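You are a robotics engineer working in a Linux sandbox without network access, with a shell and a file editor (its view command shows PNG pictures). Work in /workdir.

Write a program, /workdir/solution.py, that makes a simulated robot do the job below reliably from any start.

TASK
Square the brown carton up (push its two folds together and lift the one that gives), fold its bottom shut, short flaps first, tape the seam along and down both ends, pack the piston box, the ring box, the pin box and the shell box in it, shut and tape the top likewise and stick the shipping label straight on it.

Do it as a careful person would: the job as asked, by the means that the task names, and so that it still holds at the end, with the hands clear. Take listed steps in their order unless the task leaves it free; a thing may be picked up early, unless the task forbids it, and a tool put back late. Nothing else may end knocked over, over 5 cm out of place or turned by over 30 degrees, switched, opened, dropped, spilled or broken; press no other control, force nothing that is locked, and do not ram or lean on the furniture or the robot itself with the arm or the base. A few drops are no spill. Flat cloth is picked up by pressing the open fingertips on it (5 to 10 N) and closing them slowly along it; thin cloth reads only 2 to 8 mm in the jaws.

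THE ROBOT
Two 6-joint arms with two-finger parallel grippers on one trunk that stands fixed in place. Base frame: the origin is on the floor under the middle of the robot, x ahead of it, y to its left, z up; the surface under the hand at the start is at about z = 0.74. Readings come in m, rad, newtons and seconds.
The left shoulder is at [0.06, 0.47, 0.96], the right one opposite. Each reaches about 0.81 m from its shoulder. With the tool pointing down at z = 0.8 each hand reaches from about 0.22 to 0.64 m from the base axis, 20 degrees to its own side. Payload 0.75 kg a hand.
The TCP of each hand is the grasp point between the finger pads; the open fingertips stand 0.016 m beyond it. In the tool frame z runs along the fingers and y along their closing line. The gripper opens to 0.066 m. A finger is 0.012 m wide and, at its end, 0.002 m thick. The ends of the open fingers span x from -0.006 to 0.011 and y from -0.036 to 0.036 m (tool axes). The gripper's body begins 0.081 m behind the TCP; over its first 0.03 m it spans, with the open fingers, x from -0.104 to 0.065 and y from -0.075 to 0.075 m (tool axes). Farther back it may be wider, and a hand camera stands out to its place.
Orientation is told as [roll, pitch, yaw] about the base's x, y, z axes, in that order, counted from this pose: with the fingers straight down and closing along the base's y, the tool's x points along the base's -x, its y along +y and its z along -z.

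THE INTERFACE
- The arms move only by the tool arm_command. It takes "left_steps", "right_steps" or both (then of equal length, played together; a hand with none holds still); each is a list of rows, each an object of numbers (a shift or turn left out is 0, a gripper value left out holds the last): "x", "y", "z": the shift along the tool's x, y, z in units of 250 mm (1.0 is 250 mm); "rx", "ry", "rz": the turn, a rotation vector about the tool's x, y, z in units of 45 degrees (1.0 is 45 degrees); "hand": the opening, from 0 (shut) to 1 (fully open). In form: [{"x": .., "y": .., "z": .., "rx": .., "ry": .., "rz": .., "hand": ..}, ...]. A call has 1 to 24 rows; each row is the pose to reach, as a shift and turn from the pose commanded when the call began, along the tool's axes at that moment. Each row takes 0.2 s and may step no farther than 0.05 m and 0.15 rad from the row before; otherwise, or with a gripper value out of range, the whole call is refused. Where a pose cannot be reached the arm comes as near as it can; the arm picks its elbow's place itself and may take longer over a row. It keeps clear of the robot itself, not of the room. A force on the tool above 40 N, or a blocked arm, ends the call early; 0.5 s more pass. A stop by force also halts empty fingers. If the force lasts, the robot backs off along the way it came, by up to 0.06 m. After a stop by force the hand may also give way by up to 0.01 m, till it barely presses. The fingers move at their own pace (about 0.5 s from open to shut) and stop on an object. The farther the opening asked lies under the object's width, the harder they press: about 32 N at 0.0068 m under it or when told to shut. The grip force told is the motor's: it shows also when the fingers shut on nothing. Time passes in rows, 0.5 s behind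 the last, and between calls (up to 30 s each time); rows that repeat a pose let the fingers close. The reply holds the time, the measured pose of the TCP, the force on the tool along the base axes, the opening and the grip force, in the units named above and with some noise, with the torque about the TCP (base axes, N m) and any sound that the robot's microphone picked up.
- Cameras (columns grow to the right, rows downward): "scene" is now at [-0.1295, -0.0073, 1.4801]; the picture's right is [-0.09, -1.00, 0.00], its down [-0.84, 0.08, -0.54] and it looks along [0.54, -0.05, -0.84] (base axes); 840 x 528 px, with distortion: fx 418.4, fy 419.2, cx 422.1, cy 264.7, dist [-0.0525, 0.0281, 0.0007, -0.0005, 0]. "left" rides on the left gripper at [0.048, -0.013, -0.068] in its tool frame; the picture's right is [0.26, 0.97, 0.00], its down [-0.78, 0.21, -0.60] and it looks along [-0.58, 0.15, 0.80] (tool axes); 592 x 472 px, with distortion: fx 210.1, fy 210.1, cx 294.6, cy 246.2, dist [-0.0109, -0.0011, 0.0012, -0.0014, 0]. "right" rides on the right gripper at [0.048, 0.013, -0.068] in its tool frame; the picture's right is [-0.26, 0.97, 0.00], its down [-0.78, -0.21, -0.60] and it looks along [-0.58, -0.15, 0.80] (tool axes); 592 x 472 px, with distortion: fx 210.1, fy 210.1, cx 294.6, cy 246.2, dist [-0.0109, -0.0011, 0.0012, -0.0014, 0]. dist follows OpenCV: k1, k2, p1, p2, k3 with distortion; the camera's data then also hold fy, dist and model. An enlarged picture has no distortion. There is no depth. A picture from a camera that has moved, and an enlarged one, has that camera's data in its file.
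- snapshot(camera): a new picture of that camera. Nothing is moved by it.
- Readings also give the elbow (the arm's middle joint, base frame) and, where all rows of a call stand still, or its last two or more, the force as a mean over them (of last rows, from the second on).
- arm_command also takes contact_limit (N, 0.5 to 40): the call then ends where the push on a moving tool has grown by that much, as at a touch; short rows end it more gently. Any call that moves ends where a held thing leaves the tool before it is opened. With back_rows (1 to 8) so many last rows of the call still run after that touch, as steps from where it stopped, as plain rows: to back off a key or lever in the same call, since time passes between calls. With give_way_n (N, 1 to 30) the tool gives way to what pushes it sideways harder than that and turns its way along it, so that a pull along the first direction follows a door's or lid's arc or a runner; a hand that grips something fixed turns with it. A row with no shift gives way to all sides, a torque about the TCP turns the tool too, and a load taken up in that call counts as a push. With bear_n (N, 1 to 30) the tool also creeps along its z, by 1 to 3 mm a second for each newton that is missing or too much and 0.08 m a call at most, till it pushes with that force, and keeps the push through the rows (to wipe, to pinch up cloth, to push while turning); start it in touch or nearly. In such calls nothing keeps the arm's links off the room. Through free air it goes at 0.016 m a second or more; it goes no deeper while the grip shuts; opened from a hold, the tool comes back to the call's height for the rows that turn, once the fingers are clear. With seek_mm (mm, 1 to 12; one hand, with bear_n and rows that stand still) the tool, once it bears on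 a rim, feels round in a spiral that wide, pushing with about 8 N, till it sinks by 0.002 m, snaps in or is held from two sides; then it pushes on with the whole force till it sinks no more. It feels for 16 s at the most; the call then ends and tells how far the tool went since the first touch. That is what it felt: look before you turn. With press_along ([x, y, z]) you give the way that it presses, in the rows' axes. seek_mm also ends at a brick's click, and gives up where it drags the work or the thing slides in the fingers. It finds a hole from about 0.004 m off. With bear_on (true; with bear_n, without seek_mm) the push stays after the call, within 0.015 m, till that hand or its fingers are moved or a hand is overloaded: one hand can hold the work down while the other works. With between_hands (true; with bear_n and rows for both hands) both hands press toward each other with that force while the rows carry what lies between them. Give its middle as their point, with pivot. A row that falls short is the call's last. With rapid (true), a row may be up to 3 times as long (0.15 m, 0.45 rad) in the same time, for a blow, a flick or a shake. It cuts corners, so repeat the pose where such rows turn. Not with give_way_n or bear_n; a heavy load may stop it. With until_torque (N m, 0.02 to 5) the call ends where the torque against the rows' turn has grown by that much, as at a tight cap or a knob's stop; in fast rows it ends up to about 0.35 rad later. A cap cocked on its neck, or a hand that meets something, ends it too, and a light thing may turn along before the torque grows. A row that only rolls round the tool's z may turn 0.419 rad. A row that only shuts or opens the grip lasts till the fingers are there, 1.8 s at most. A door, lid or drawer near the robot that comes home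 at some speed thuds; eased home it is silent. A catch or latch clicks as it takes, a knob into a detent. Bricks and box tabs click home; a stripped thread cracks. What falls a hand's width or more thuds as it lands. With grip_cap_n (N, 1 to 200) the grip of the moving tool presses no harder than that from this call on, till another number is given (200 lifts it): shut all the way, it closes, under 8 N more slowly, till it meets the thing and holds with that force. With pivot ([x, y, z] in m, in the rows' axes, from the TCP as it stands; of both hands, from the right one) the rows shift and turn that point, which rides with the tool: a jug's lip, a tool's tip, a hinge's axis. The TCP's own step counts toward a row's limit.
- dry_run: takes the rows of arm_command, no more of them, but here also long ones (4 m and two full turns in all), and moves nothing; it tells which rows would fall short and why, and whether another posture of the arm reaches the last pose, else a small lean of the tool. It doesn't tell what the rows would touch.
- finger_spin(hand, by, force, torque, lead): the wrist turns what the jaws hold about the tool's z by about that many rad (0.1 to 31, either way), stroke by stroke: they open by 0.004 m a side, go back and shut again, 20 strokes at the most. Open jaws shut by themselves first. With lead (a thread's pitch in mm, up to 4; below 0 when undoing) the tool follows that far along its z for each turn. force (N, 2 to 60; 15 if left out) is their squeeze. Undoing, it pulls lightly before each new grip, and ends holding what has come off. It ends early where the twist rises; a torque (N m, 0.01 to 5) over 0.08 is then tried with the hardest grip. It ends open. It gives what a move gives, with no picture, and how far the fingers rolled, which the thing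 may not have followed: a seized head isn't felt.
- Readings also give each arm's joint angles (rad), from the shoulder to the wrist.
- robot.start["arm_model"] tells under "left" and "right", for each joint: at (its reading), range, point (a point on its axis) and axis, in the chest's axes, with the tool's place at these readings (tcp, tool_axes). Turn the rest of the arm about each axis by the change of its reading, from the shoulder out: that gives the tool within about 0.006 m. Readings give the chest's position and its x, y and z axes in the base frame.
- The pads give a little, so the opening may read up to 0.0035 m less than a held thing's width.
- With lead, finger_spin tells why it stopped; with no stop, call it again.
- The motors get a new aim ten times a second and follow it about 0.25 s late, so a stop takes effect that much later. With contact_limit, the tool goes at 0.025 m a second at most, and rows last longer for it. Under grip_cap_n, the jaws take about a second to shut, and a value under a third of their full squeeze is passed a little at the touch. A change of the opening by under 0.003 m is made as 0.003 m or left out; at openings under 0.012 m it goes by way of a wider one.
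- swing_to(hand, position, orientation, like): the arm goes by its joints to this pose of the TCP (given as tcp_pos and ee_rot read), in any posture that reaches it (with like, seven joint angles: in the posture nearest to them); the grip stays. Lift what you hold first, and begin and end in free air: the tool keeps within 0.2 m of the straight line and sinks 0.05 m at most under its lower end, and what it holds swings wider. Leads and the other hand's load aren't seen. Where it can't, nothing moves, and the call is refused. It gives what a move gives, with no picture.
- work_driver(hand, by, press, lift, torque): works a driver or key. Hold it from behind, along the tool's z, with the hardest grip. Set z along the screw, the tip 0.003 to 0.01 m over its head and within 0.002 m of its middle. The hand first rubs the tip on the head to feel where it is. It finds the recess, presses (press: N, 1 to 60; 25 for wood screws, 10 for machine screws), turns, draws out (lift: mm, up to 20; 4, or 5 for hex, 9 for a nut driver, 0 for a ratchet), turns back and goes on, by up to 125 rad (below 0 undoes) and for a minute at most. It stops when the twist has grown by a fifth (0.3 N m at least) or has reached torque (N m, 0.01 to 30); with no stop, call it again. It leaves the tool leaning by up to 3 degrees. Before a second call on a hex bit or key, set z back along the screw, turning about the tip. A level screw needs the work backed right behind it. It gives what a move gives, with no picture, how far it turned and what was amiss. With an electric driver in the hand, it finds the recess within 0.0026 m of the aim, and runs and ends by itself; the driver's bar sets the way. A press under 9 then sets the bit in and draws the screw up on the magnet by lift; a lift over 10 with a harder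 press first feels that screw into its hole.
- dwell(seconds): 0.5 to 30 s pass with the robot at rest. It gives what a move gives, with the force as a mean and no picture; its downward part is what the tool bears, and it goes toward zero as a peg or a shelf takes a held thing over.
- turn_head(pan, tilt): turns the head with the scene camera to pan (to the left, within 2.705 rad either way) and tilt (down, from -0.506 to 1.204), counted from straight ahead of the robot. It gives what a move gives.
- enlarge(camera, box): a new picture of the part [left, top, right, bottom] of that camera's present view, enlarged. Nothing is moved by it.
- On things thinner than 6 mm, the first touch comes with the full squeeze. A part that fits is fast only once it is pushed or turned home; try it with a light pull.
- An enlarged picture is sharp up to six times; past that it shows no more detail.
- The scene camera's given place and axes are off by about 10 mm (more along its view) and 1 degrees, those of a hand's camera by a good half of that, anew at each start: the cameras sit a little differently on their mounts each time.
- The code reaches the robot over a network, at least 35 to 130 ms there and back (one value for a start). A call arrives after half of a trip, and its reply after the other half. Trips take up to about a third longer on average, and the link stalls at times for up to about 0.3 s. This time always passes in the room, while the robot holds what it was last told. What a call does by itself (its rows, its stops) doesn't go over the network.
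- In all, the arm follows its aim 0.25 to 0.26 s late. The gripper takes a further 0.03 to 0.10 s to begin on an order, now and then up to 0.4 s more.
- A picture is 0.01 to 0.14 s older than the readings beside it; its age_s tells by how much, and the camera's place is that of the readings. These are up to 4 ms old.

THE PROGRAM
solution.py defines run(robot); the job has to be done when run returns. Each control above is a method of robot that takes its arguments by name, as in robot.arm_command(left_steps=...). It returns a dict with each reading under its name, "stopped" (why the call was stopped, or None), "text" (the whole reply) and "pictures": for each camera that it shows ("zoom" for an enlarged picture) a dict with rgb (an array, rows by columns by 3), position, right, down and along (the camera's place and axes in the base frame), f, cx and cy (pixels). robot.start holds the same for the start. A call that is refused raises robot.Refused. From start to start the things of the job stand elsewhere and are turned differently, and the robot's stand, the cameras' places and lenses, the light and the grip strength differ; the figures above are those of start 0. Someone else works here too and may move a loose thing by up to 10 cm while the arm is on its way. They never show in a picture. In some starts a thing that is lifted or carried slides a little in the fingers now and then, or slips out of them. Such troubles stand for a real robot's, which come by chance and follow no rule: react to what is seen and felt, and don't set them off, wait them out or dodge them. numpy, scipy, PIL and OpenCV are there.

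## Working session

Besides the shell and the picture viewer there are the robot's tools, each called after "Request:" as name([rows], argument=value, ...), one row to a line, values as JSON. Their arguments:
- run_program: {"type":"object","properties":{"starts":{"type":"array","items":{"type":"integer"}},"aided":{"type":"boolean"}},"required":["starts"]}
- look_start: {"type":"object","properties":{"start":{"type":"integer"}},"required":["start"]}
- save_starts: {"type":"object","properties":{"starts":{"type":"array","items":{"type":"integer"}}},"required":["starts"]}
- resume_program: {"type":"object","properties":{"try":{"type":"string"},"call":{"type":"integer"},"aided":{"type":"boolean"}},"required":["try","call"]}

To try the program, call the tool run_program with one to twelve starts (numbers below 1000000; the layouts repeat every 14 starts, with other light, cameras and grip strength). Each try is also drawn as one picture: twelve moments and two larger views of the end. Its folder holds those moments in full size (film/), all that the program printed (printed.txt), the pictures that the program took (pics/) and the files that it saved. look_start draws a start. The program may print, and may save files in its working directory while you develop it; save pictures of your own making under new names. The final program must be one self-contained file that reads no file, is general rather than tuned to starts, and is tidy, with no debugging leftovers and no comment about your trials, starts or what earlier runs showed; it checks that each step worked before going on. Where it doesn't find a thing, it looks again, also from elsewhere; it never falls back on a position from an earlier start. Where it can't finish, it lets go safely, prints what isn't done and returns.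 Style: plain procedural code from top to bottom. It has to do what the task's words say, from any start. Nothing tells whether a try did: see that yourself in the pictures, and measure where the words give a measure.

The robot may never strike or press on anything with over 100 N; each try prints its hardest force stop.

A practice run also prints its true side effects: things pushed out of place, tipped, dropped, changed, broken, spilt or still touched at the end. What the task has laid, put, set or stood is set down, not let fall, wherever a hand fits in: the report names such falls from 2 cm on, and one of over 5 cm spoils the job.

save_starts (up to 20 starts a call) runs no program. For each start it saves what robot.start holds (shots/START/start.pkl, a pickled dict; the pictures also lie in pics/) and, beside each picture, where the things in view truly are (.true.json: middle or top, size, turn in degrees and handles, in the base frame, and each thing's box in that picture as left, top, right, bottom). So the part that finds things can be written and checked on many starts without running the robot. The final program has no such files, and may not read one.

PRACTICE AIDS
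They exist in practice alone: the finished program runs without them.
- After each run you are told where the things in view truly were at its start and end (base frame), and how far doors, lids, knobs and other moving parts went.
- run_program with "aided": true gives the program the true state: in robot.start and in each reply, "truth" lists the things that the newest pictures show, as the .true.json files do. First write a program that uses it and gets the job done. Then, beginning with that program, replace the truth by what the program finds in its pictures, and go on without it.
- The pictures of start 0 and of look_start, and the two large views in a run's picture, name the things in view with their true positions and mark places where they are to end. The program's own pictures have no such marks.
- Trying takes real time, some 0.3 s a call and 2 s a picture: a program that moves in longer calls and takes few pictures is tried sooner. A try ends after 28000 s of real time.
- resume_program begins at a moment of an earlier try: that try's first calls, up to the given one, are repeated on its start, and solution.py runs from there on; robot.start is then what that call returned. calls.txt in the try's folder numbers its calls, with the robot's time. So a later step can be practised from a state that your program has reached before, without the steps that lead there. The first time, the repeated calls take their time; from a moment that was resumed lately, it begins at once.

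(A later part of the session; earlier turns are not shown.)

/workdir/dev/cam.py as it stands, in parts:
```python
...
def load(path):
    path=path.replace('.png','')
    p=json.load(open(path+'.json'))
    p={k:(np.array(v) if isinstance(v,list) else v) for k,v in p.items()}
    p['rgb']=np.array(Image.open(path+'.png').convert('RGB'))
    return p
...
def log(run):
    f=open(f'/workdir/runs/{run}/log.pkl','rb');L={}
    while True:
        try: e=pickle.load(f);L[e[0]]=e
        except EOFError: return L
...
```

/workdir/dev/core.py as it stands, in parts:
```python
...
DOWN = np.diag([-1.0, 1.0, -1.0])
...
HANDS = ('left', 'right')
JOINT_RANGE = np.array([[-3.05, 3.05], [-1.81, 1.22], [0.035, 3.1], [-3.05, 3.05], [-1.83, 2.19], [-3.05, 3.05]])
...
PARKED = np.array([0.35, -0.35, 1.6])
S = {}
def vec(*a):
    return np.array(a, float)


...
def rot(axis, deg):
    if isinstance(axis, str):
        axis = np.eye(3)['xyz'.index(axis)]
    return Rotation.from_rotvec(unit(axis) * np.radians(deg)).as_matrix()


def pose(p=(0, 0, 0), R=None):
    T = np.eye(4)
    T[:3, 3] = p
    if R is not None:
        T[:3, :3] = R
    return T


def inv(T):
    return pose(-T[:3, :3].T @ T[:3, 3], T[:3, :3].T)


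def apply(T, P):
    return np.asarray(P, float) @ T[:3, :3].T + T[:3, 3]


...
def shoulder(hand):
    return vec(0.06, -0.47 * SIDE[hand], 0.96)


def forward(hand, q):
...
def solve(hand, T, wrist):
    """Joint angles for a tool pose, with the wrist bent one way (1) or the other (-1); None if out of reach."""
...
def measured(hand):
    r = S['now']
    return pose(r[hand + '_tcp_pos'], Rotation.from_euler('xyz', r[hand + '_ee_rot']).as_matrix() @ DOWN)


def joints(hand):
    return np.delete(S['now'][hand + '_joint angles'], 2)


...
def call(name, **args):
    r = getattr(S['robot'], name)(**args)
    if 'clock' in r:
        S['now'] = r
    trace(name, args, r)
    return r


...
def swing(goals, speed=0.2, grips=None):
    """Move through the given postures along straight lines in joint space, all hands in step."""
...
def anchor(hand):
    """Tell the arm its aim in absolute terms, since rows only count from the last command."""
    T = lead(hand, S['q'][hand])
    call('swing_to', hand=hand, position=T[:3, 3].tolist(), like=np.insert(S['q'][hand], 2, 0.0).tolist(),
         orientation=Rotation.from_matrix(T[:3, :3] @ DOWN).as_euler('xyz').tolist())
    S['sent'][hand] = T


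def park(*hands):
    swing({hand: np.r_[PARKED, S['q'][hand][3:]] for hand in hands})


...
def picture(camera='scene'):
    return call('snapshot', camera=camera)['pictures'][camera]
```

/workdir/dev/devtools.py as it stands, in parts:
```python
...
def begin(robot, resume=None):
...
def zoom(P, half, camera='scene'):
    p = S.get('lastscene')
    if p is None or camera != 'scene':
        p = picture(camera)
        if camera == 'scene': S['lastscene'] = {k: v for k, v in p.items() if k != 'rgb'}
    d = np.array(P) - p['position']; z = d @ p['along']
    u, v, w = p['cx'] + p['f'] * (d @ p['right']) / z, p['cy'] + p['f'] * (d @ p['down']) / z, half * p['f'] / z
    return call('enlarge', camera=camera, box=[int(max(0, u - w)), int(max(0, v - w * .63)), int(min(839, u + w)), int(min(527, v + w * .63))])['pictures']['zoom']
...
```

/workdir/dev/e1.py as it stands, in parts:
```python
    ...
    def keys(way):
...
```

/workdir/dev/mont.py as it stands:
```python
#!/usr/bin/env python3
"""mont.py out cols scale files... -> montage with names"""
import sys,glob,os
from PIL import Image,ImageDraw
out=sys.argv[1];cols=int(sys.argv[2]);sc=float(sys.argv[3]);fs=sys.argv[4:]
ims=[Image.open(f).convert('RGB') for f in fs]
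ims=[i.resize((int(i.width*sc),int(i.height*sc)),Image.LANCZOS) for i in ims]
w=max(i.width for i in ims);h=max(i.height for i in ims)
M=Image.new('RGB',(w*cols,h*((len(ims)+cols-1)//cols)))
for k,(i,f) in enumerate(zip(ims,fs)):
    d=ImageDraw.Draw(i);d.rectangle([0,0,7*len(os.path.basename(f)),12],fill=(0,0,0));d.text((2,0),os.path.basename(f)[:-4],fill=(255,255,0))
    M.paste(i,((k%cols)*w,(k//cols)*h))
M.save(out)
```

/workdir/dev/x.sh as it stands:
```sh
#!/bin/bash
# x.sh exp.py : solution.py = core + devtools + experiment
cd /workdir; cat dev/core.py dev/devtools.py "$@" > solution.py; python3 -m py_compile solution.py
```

View /workdir/start0/pics/000_left.png

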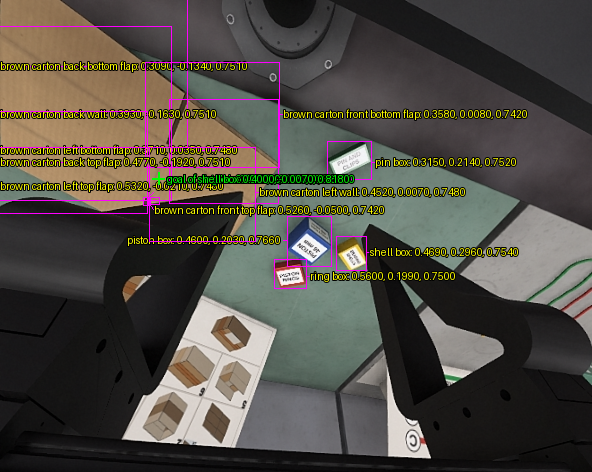

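```bash
cd /workdir; python3 - <<'E'
import pickle,json,glob,numpy as np
exec(open('dev/core.py').read())
np.set_printoptions(precision=4,suppress=True,linewidth=200)
for s in range(14):
    st=pickle.load(open(f'shots/{s}/start.pkl','rb')); S['now']=st
    T=json.load(open(glob.glob(f'shots/{s}/pics/*scene.true.json')[0])); T=T if isinstance(T,list) else T['things']
    d={t['name']:t for t in T}
    e=[np.round((forward(h,joints(h))[:3,3]-measured(h)[:3,3])*1000,1) for h in HANDS]
    p=st['pictures']['left']; M=inv(measured('left'))@pose(p['position'],np.c_[p['right'],p['down'],p['along']])
    print(s,st['chest position'],st['chest axes'][0],e,[t['foot_top_z'][0] for t in T if 'box' in t['name']][:1],M[:3,3],M[:3,2],st['pictures']['scene']['position'],st['head pan, tilt'])
print(st.keys()); print({k:(v if k!='rgb' else v.shape) for k,v in st['pictures']['scene'].items()})
E
cat runs/033_start6/pics/257_zoom.json; head -5 runs/033_start6/calls.txt | cut -c1-200
```

```text
0 [-0.0001, -0.0, 0.96] [1.0, 0.0004, 0.0] [array([ 0.6, -0.4,  0. ]), array([ 0. ,  0.2, -0.4])] [0.74] [ 0.0479 -0.0124 -0.0676] [-0.5774  0.1513  0.8023] [-0.1295 -0.0073  1.4801] [-0.094, 1.0]
1 [0.0, -0.0001, 0.96] [1.0, 0.0004, 0.0] [array([ 0.4, -0.4, -0.3]), array([ 0.2, -0.2,  0.1])] [0.74] [ 0.0473 -0.0128 -0.0675] [-0.5763  0.1525  0.8028] [-0.1134  0.0085  1.5018] [0.091, 0.749]
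2 [-0.0, 0.0001, 0.9599] [1.0, 0.0, 0.0] [array([ 0.1, -0. , -0.2]), array([ 0.1,  0.2, -0.3])] [0.74] [ 0.0478 -0.0121 -0.0676] [-0.5764  0.1541  0.8025] [-0.1253 -0.0044  1.4843] [-0.054, 0.946]
3 [-0.0, -0.0, 0.9598] [1.0, 0.0, 0.0] [array([ 0.4,  0.4, -0.1]), array([ 0.3,  0.3, -0.2])] [0.74] [ 0.0473 -0.012  -0.0673] [-0.5758  0.1532  0.8031] [-0.1154 -0.0036  1.4979] [-0.04, 0.791]
4 [-0.0, -0.0002, 0.96] [1.0, 0.0, 0.0] [array([-0.1,  0.2,  0.2]), array([0.4, 0.5, 0.2])] [0.74] [ 0.0475 -0.0128 -0.0677] [-0.5774  0.1534  0.802 ] [-0.1193 -0.03    1.4996] [-0.33, 0.771]
5 [0.0001, 0.0001, 0.9599] [1.0, 0.0, 0.0] [array([-0. , -0.5,  0.3]), array([0.2, 0. , 0.1])] [0.74] [ 0.0475 -0.0131 -0.067 ] [-0.5773  0.1534  0.802 ] [-0.1158 -0.0175  1.4999] [-0.19, 0.77]
6 [0.0001, 0.0001, 0.96] [1.0, 0.0004, 0.0] [array([ 0.2, -0.4, -0.7]), array([-0.3,  0.2, -1.1])] [0.74] [ 0.0477 -0.0125 -0.0674] [-0.5763  0.1527  0.8028] [-0.1328  0.0004  1.4764] [0.007, 1.047]
7 [-0.0, 0.0, 0.96] [1.0, 0.0, 0.0] [array([ 0.3, -0.2, -0.1]), array([-0.1,  0.7,  0.3])] [0.74] [ 0.0481 -0.0126 -0.0675] [-0.5764  0.1534  0.8025] [-0.1215  0.0156  1.4909] [0.18, 0.869]
8 [-0.0001, 0.0, 0.96] [1.0, 0.0, 0.0] [array([ 0.4, -0.3, -0.2]), array([ 0. ,  0.2, -0.1])] [0.74] [ 0.0476 -0.0132 -0.0677] [-0.5769  0.1531  0.8024] [-0.112  -0.0158  1.5061] [-0.166, 0.703]
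9 [-0.0001, -0.0001, 0.9601] [1.0, 0.0, 0.0] [array([-0.1, -0.2, -0.1]), array([ 0.3,  0.5, -0.9])] [0.74] [ 0.0477 -0.0123 -0.0677] [-0.5758  0.1517  0.8034] [-0.1269  0.0178  1.4847] [0.218, 0.942]
10 [-0.0, -0.0, 0.9602] [1.0, 0.0004, 0.0] [array([-0.1, -0.8, -0.1]), array([0.3, 0.1, 0.5])] [0.74] [ 0.0472 -0.0123 -0.0676] [-0.5762  0.1529  0.8029] [-0.1272  0.0047  1.4823] [0.059, 0.97]
11 [0.0, 0.0001, 0.96] [1.0, 0.0, 0.0] [array([ 0.2, -0.2, -0.3]), array([0. , 0.6, 0.5])] [0.74] [ 0.0474 -0.0131 -0.0675] [-0.5758  0.1528  0.8032] [-0.1104  0.0036  1.5069] [0.037, 0.696]
12 [-0.0001, 0.0001, 0.9602] [1.0, 0.0, 0.0] [array([ 0.1, -0.2, -0.4]), array([-0.5,  0.3, -0. ])] [0.74] [ 0.0482 -0.0123 -0.0676] [-0.5768  0.1549  0.802 ] [-0.1149  0.0031  1.4985] [0.033, 0.784]
13 [0.0001, 0.0001, 0.96] [1.0, 0.0004, 0.0] [array([ 0.7, -0.4,  0.2]), array([ 0.3, -0.1, -0.6])] [0.74] [ 0.0484 -0.013  -0.0673] [-0.5763  0.1536  0.8026] [-0.1227 -0.0054  1.4876] [-0.063, 0.908]
dict_keys(['stopped', 'text', 'clock', 'left_tcp_pos', 'left_ee_rot', 'left_wrist_force', 'left_wrist_torque', 'left_opening', 'left_grasp_force', 'left_joint angles', 'left_elbow', 'right_tcp_pos', 'right_ee_rot', 'right_wrist_force', 'right_wrist_torque', 'right_opening', 'right_grasp_force', 'right_joint angles', 'right_elbow', 'chest position', 'chest axes', 'head pan, tilt', 'pictures', 'arm_model'])
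{'position': array([-0.1227, -0.0054,  1.4876]), 'right': array([-0.0628, -0.998 ,  0.    ]), 'down': array([-0.7859,  0.0495, -0.6163]), 'along': array([ 0.6151, -0.0387, -0.7875]), 'f': 404.9, 'cx': 422.1, 'cy': 264.7, 'fy': 405.7, 'dist': array([-0.0525,  0.0281,  0.0007, -0.0005,  0.    ]), 'model': 'radial', 'age_s': 0.04, 'rgb': (528, 840, 3)}
{"position": [-0.1187, -0.0001, 1.4926], "right": [-0.0014, -1.0, 0.0], "down": [-0.7504, 0.0011, -0.6609], "along": [0.6609, -0.0009, -0.7504], "f": 1766.9, "cx": 349.4, "cy": 75.6, "age_s": 0.037}1 1.2 s turn_head
2 3.2 s swing_to
3 4.6 s arm_command
4 7.6 s swing_to
5 8.8 s arm_command
```

```bash
cd /workdir; cat > dev/e1.py <<'E'
import itertools
def run(robot):
    begin(robot)
    call('turn_head', pan=0.0, tilt=0.8)
    for h in HANDS: anchor(h)
    park(*HANDS); picture(); t = S['truth']['brown carton']
    c = apply(pose(t['centre'], rot('z', t['yaw'])), (0.075, 0, 0))
    zoom(c, 0.3); zoom(c + (0, 0.1, 0), 0.2); zoom(c - (0, 0.1, 0), 0.2)
    rng = np.random.default_rng(1)
    for h in HANDS:
        out = c - shoulder(h); az0 = np.degrees(np.arctan2(out[1], out[0])); Q = []
        for az, tilt, roll, D, w in itertools.product(range(0, 360, 45), (10, 30, 50), range(0, 360, 45), (0.17, 0.24), (1, -1)):
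            R = rot('z', az0 + az) @ rot('y', -tilt) @ DOWN @ rot('z', roll)
            T = pose(c - R[:, 2] * D, R); q = solve(h, T, w)
            if q is None or min((q - JOINT_RANGE[:, 0]).min(), (JOINT_RANGE[:, 1] - q).min()) < 0.25 or abs(q[4]) < 0.3: continue
            if apply(T, (0, 0, -0.2))[0] < 0.2 or T[2, 3] < 0.88: continue
            Q.append(q)
        Q = np.array(Q); W = vec(3, 2, 2, 1, 1.5, 0.5); pick = [int(rng.integers(len(Q)))]
        while len(pick) < 20:
            pick.append(int(np.argmax(np.min(np.linalg.norm((Q[:, None] - Q[pick][None]) * W, axis=2), axis=1))))
        todo = [Q[i] for i in pick]; print(h, len(Q))
        while todo:
            q = todo.pop(int(np.argmin([np.abs(q - S['q'][h]).max() for q in todo])))
            line = [forward(h, a) for a in np.linspace(S['q'][h], q, 12)]
            if min(T[2, 3] for T in line) < 0.87 or min(T[0, 3] for T in line) < 0.2: swing({h: [np.r_[PARKED, S['q'][h][3:]], np.r_[PARKED, q[3:]], q]})
            else: swing({h: q})
            call('dwell', seconds=0.5); picture(h)
        park(h)
    zoom(c, 0.3)
E
dev/x.sh dev/e1.py
```

```text
(no output)
```

Request:
run_program(starts=[6,9,5], aided=true)

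```text
start 6: the program ran to its end; ended at 217 s after 141 calls; force stops 0; side effects: none; picture: runs/034_start6/film.png
truly, at the start (base frame, m): brown carton middle [0.415, 0.035, 0.742], turned -90.0 degrees; piston box middle [0.56, 0.275, 0.766], turned -33.0 degrees; brown carton inside top [0.37, 0.035, 0.818], turned -90.0 degrees; ring box middle [0.335, 0.339, 0.75], turned -177.0 degrees; pin box middle [0.611, 0.187, 0.752], turned -18.0 degrees; shell box middle [0.448, 0.37, 0.754], turned -120.0 degrees; shipping label middle [0.615, -0.31, 0.815], turned -90.0 degrees; brown carton back bottom flap middle [0.326, -0.115, 0.751], turned to 0.0 degrees (shut 90.0, open 0.0); brown carton back wall middle [0.415, -0.115, 0.751], turned to 178.0 degrees (shut 90.0, open 0.0); brown carton front bottom flap middle [0.326, 0.035, 0.742], turned to 0.0 degrees (shut 90.0, open 0.0); brown carton left bottom flap middle [0.33, 0.065, 0.748], turned to 0.0 degrees (shut 90.0, open 0.0); brown carton left wall middle [0.415, 0.065, 0.748], turned to 2.0 degrees (shut 90.0, open 0.0); brown carton back top flap middle [0.504, -0.115, 0.751], turned to 0.0 degrees (shut 90.0, open 0.0); brown carton front top flap middle [0.504, 0.035, 0.742], turned to 0.0 degrees (shut 90.0, open 0.0); brown carton left top flap middle [0.5, 0.065, 0.748], turned to 0.0 degrees (shut 90.0, open 0.0); label feeder middle [0.641, -0.31, 0.777], turned -90.0 degrees
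truly, at the end (base frame, m): brown carton middle [0.415, 0.035, 0.742], turned -90.0 degrees; piston box middle [0.56, 0.275, 0.766], turned -33.0 degrees; brown carton inside top [0.37, 0.035, 0.818], turned -90.0 degrees; ring box middle [0.335, 0.339, 0.75], turned -177.0 degrees; pin box middle [0.611, 0.187, 0.752], turned -18.0 degrees; shell box middle [0.448, 0.37, 0.754], turned -120.0 degrees; shipping label middle [0.615, -0.31, 0.815], turned -90.0 degrees
truly, parts that move: brown carton back bottom flap turns from 90 (shut) to 0 (open) degrees: 0 at the start, 0 to 0 on the way, 0 at the end; brown carton back wall turns from 90 (shut) to 0 (open) degrees: 178 at the start, 178 to 178 on the way, 178 at the end; brown carton front bottom flap turns from 90 (shut) to 0 (open) degrees: 0 at the start, 0 to 0 on the way, 0 at the end; brown carton left bottom flap turns from 90 (shut) to 0 (open) degrees: 0 at the start, 0 to 0 on the way, 0 at the end; brown carton left wall turns from 90 (shut) to 0 (open) degrees: 2 at the start, 2 to 2 on the way, 2 at the end; brown carton back top flap turns from 90 (shut) to 0 (open) degrees: 0 at the start, 0 to 0 on the way, 0 at the end; brown carton front top flap turns from 90 (shut) to 0 (open) degrees: 0 at the start, 0 to 0 on the way, 0 at the end; brown carton left top flap turns from 90 (shut) to 0 (open) degrees: 0 at the start, 0 to 0 on the way, 0 at the end
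left 100
right 140

start 9: the program ran to its end; ended at 199 s after 137 calls; force stops 0; side effects: none; picture: runs/034_start9/film.png
truly, at the start (base frame, m): brown carton middle [0.449, 0.121, 0.742], turned -97.0 degrees; piston box middle [0.631, 0.143, 0.766], turned -26.0 degrees; brown carton inside top [0.405, 0.127, 0.818], turned -97.0 degrees; ring box middle [0.291, 0.351, 0.75], turned -172.0 degrees; pin box middle [0.399, 0.382, 0.752], turned -68.0 degrees; shell box middle [0.415, 0.283, 0.754], turned 156.0 degrees; shipping label middle [0.717, -0.242, 0.815], turned -63.0 degrees; brown carton back bottom flap middle [0.342, -0.017, 0.751], turned to 0.0 degrees (shut 90.0, open 0.0); brown carton back wall middle [0.43, -0.028, 0.751], turned to 178.0 degrees (shut 90.0, open 0.0); brown carton front bottom flap middle [0.361, 0.132, 0.742], turned to 0.0 degrees (shut 90.0, open 0.0); brown carton back top flap middle [0.518, -0.039, 0.751], turned to 0.0 degrees (shut 90.0, open 0.0); brown carton left bottom flap middle [0.369, 0.162, 0.748], turned to 0.0 degrees (shut 90.0, open 0.0); brown carton left wall middle [0.453, 0.151, 0.748], turned to 2.0 degrees (shut 90.0, open 0.0); brown carton front top flap middle [0.537, 0.11, 0.742], turned to 0.0 degrees (shut 90.0, open 0.0); brown carton left top flap middle [0.537, 0.14, 0.748], turned to 0.0 degrees (shut 90.0, open 0.0); red tape gun middle [0.429, -0.386, 0.769], turned 10.0 degrees
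truly, at the end (base frame, m): brown carton middle [0.449, 0.121, 0.742], turned -97.0 degrees; piston box middle [0.631, 0.143, 0.766], turned -26.0 degrees; brown carton inside top [0.405, 0.127, 0.818], turned -97.0 degrees; ring box middle [0.291, 0.351, 0.75], turned -172.0 degrees; pin box middle [0.399, 0.382, 0.752], turned -68.0 degrees; shell box middle [0.415, 0.283, 0.754], turned 156.0 degrees; shipping label middle [0.717, -0.242, 0.815], turned -63.0 degrees
truly, parts that move: brown carton back bottom flap turns from 90 (shut) to 0 (open) degrees: 0 at the start, 0 to 0 on the way, 0 at the end; brown carton back wall turns from 90 (shut) to 0 (open) degrees: 178 at the start, 178 to 178 on the way, 178 at the end; brown carton front bottom flap turns from 90 (shut) to 0 (open) degrees: 0 at the start, 0 to 0 on the way, 0 at the end; brown carton back top flap turns from 90 (shut) to 0 (open) degrees: 0 at the start, 0 to 0 on the way, 0 at the end; brown carton left bottom flap turns from 90 (shut) to 0 (open) degrees: 0 at the start, 0 to 0 on the way, 0 at the end; brown carton left wall turns from 90 (shut) to 0 (open) degrees: 2 at the start, 2 to 2 on the way, 2 at the end; brown carton front top flap turns from 90 (shut) to 0 (open) degrees: 0 at the start, 0 to 0 on the way, 0 at the end; brown carton left top flap turns from 90 (shut) to 0 (open) degrees: 0 at the start, 0 to 0 on the way, 0 at the end
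left 140
right 98

start 5: the program ran to its end; ended at 218 s after 139 calls; force stops 0; side effects: none; picture: runs/034_start5/film.png
truly, at the start (base frame, m): brown carton middle [0.355, -0.126, 0.742], turned -3.0 degrees; piston box middle [0.435, 0.069, 0.766], turned 34.0 degrees; brown carton inside top [0.353, -0.171, 0.818], turned -3.0 degrees; ring box middle [0.483, 0.176, 0.75], turned -130.0 degrees; pin box middle [0.305, 0.125, 0.752], turned 166.0 degrees; shell box middle [0.463, 0.294, 0.754], turned -140.0 degrees; shipping label middle [0.649, -0.426, 0.815], turned -104.0 degrees; brown carton back bottom flap middle [0.501, -0.222, 0.751], turned to 0.0 degrees (shut 90.0, open 0.0); brown carton front bottom flap middle [0.351, -0.215, 0.742], turned to 0.0 degrees (shut 90.0, open 0.0); brown carton left bottom flap middle [0.321, -0.209, 0.748], turned to 0.0 degrees (shut 90.0, open 0.0); brown carton left top flap middle [0.329, -0.04, 0.748], turned to 0.0 degrees (shut 90.0, open 0.0); brown carton back wall middle [0.505, -0.133, 0.751], turned to 178.0 degrees (shut 90.0, open 0.0); brown carton front top flap middle [0.359, -0.037, 0.742], turned to 0.0 degrees (shut 90.0, open 0.0); brown carton left wall middle [0.325, -0.125, 0.748], turned to 2.0 degrees (shut 90.0, open 0.0); brown carton back top flap middle [0.509, -0.044, 0.751], turned to 0.0 degrees (shut 90.0, open 0.0); red tape gun middle [0.429, -0.536, 0.769], turned 10.0 degrees
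truly, at the end (base frame, m): brown carton middle [0.355, -0.126, 0.742], turned -3.0 degrees; piston box middle [0.435, 0.069, 0.766], turned 34.0 degrees; brown carton inside top [0.353, -0.171, 0.818], turned -3.0 degrees; ring box middle [0.483, 0.176, 0.75], turned -130.0 degrees; pin box middle [0.305, 0.125, 0.752], turned 166.0 degrees; shell box middle [0.463, 0.294, 0.754], turned -140.0 degrees; shipping label middle [0.649, -0.426, 0.815], turned -104.0 degrees; brown carton left bottom flap middle [0.321, -0.209, 0.748], turned to 0.0 degrees (shut 90.0, open 0.0)
truly, parts that move: brown carton back bottom flap turns from 90 (shut) to 0 (open) degrees: 0 at the start, 0 to 0 on the way, 0 at the end; brown carton front bottom flap turns from 90 (shut) to 0 (open) degrees: 0 at the start, 0 to 0 on the way, 0 at the end; brown carton left bottom flap turns from 90 (shut) to 0 (open) degrees: 0 at the start, 0 to 0 on the way, 0 at the end; brown carton left top flap turns from 90 (shut) to 0 (open) degrees: 0 at the start, 0 to 0 on the way, 0 at the end; brown carton back wall turns from 90 (shut) to 0 (open) degrees: 178 at the start, 178 to 178 on the way, 178 at the end; brown carton front top flap turns from 90 (shut) to 0 (open) degrees: 0 at the start, 0 to 0 on the way, 0 at the end; brown carton left wall turns from 90 (shut) to 0 (open) degrees: 2 at the start, 2 to 2 on the way, 2 at the end; brown carton back top flap turns from 90 (shut) to 0 (open) degrees: 0 at the start, 0 to 0 on the way, 0 at the end
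left 56
right 237
```

```bash
cd /workdir; ls runs/034_start6/pics | head -14; cd runs/034_start6/pics; ../../../dev/mont.py /workdir/m1.png 5 0.5 $(ls *_left.png | sort -n | sed -n 2,21p); ../../../dev/mont.py /workdir/m2.png 2 0.9 $(ls *_scene.png | tail -1) $(ls *_zoom.png | head -3)
```

```text
000_left.json
000_left.png
000_right.json
000_right.png
000_scene.json
000_scene.png
006_scene.json
006_scene.png
007_scene.json
007_scene.png
008_zoom.json
008_zoom.png
009_zoom.json
009_zoom.png
```

View /workdir/m1.png

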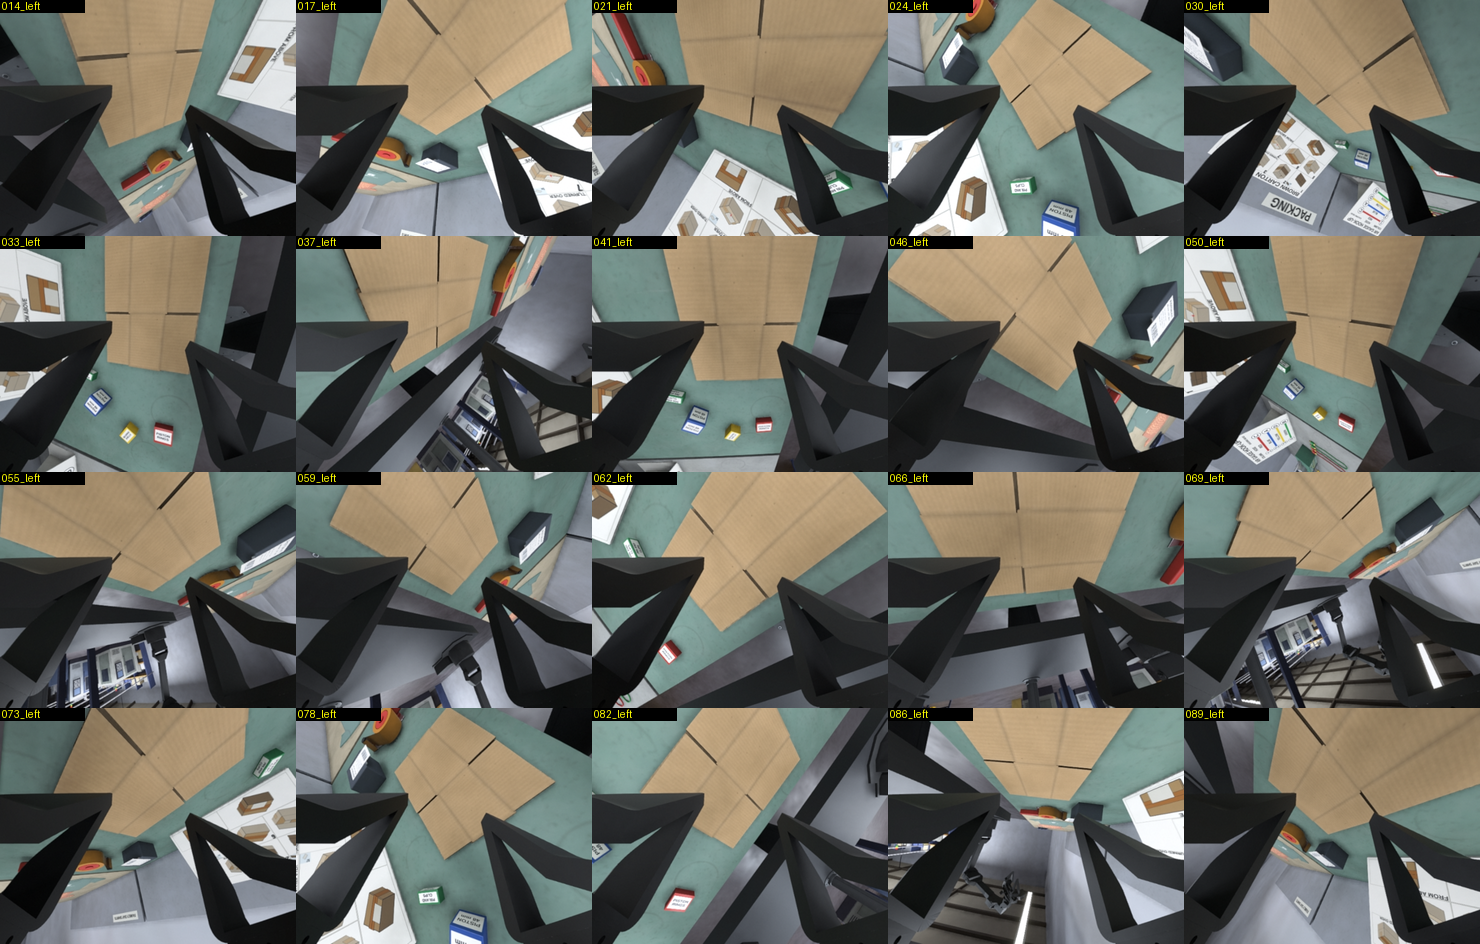

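View /workdir/m2.png

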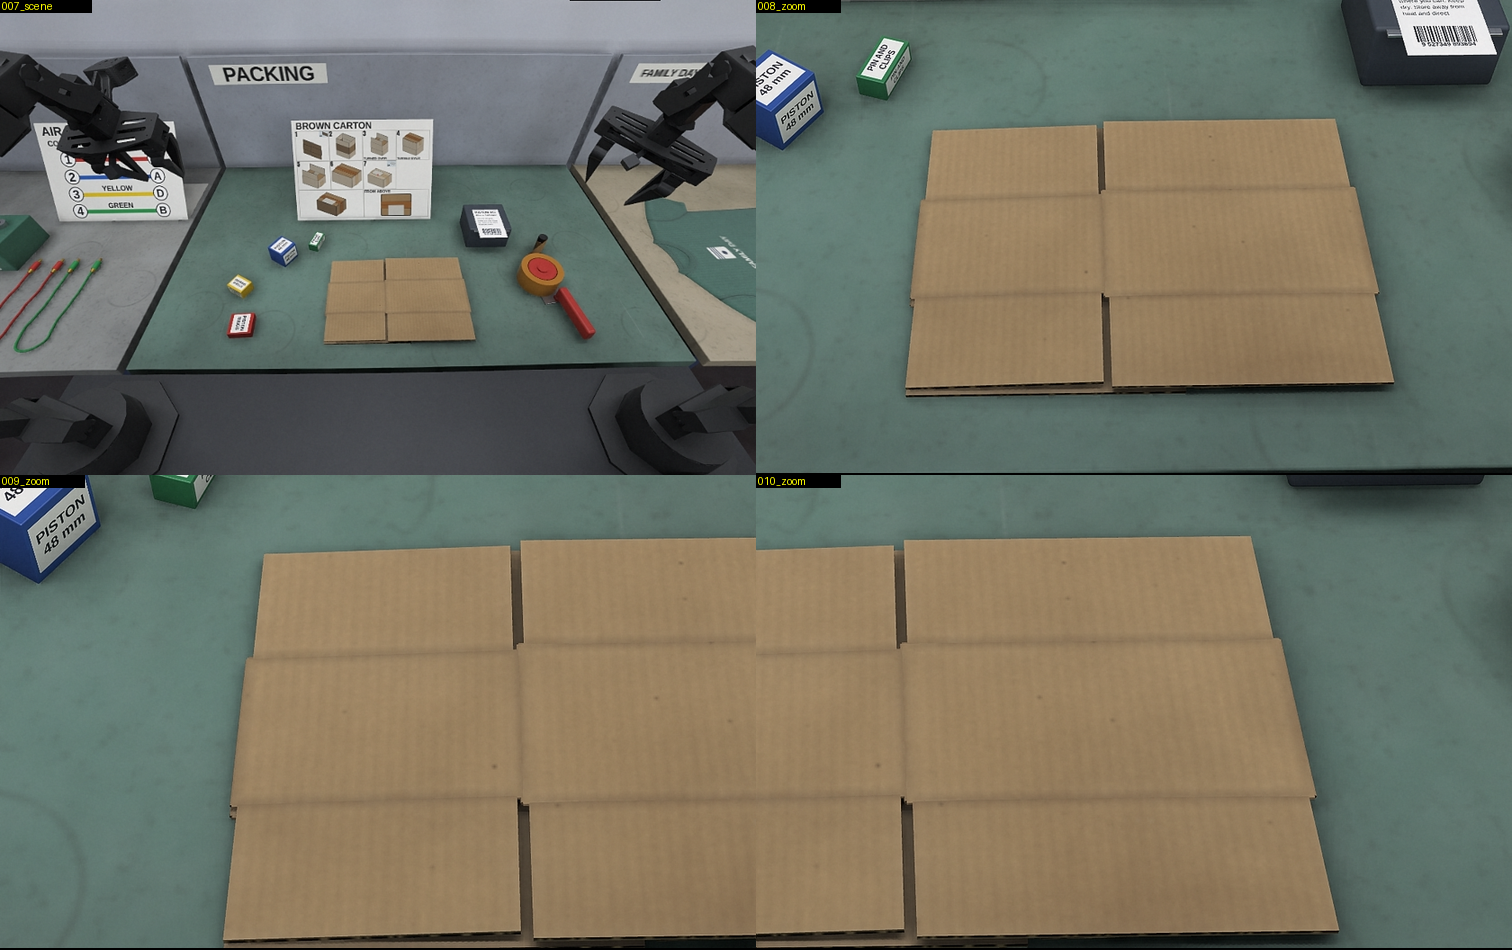

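```bash
cd /workdir; python3 - <<'E'
import sys; sys.path.insert(0,'dev')
from cam import *
import glob
def col(f,pts):
    im=np.array(Image.open(f).convert('RGB')).astype(float)
    for n,(u,v) in pts.items():
        c=im[v-1:v+2,u-1:u+2].mean((0,1)); print('  %-8s'%n,c.round(),'u %.2f v %.2f'%(np.log((c[0]+8)/(c[1]+8)),np.log((c[2]+8)/(c[1]+8))))
col('runs/034_start6/pics/007_scene.png',dict(mat=(300,390),mat2=(400,250),brown=(470,330),roll=(585,312),red=(640,350),feeder=(520,250),plat=(400,460),wall=(400,100),white=(440,140),lefttab=(80,350),righttab=(800,370)))
col('runs/034_start6/pics/008_zoom.png',dict(blue=(12,145),green=(133,100),mat=(200,100),white=(760,20)))
for s in range(14):
    im=np.array(Image.open(glob.glob(f'shots/{s}/pics/*scene.png')[0]).convert('RGB')).astype(float)
    m=(im[...,1]>im[...,0]+10)&(im[...,1]>im[...,2]); b=(im[...,0]>im[...,1]+20)&(im[...,1]>im[...,2]+15)
    out=[np.median(im[m],0),np.median(im[b],0)]
    for h in ('left','right'):
        im=np.array(Image.open(glob.glob(f'shots/{s}/pics/*{h}.png')[0]).convert('RGB')).astype(float)
        m=(im[...,1]>im[...,0]+10)&(im[...,1]>im[...,2]-5); b=(im[...,0]>im[...,1]+20)&(im[...,1]>im[...,2]+15)
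        out+=[np.median(im[m],0),np.median(im[b],0)]
    print(s,*[o.astype(int) for o in out])
E
```

```text
  mat      [ 91. 109. 104.] u -0.18 v -0.05
  mat2     [ 94. 114. 106.] u -0.18 v -0.07
  brown    [150. 126.  93.] u 0.17 v -0.28
  roll     [99. 67. 28.] u 0.35 v -0.73
  red      [121.  41.  38.] u 0.96 v -0.08
  feeder   [46. 51. 57.] u -0.08 v 0.10
  plat     [70. 72. 77.] u -0.02 v 0.06
  wall     [115. 120. 129.] u -0.04 v 0.06
  white    [208. 208. 206.] u 0.00 v -0.01
  lefttab  [133. 136. 136.] u -0.03 v -0.00
  righttab [162. 153. 135.] u 0.05 v -0.12
  blue     [28. 47. 87.] u -0.42 v 0.56
  green    [29. 69. 45.] u -0.74 v -0.38
  mat      [100. 124. 115.] u -0.20 v -0.07
  white    [234. 234. 235.] u 0.00 v 0.01
0 [122 141 125] [184 147 105] [111 130 119] [160 130  94] [104 122 110] [154 125  89]
1 [ 90 105  90] [146 114  79] [ 99 114  99] [147 116  79] [121 137 116] [189 149 101]
2 [113 135 120] [179 146 104] [121 142 127] [184 151 107] [107 124 107] [169 135  93]
3 [ 92 110  94] [146 116  79] [109 125 105] [161 126  84] [106 118  98] [160 122  80]
4 [102 129 116] [170 140 102] [126 151 137] [237 208  77] [133 155 142] [206 168 125]
5 [114 132 112] [186 142  97] [143 161 143] [206 166 116] [139 160 143] [212 173 124]
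6 [106 132 124] [170 142 107] [109 136 131] [167 143 110] [137 170 164] [207 179 138]
7 [107 123 107] [164 127  89] [128 144 121] [188 146  99] [ 98 115 102] [150 120  85]
8 [ 95 115 102] [152 122  86] [155 182 162] [228 187 133] [122 145 128] [183 150 106]
9 [119 150 136] [177 152 110] [127 151 135] [189 158 112] [116 138 122] [176 145 102]
10 [117 143 129] [185 154 111] [113 132 117] [168 137  96] [110 136 123] [172 146 105]
11 [ 92 111 101] [155 126  92] [111 131 117] [174 142 102] [124 143 127] [201 162 115]
12 [ 91 110  94] [154 125  85] [107 124 110] [174 139  97] [101 121 110] [172 141 103]
13 [ 89 107  97] [140 113  80] [ 99 118 108] [152 125  91] [110 133 124] [166 139 103]
```

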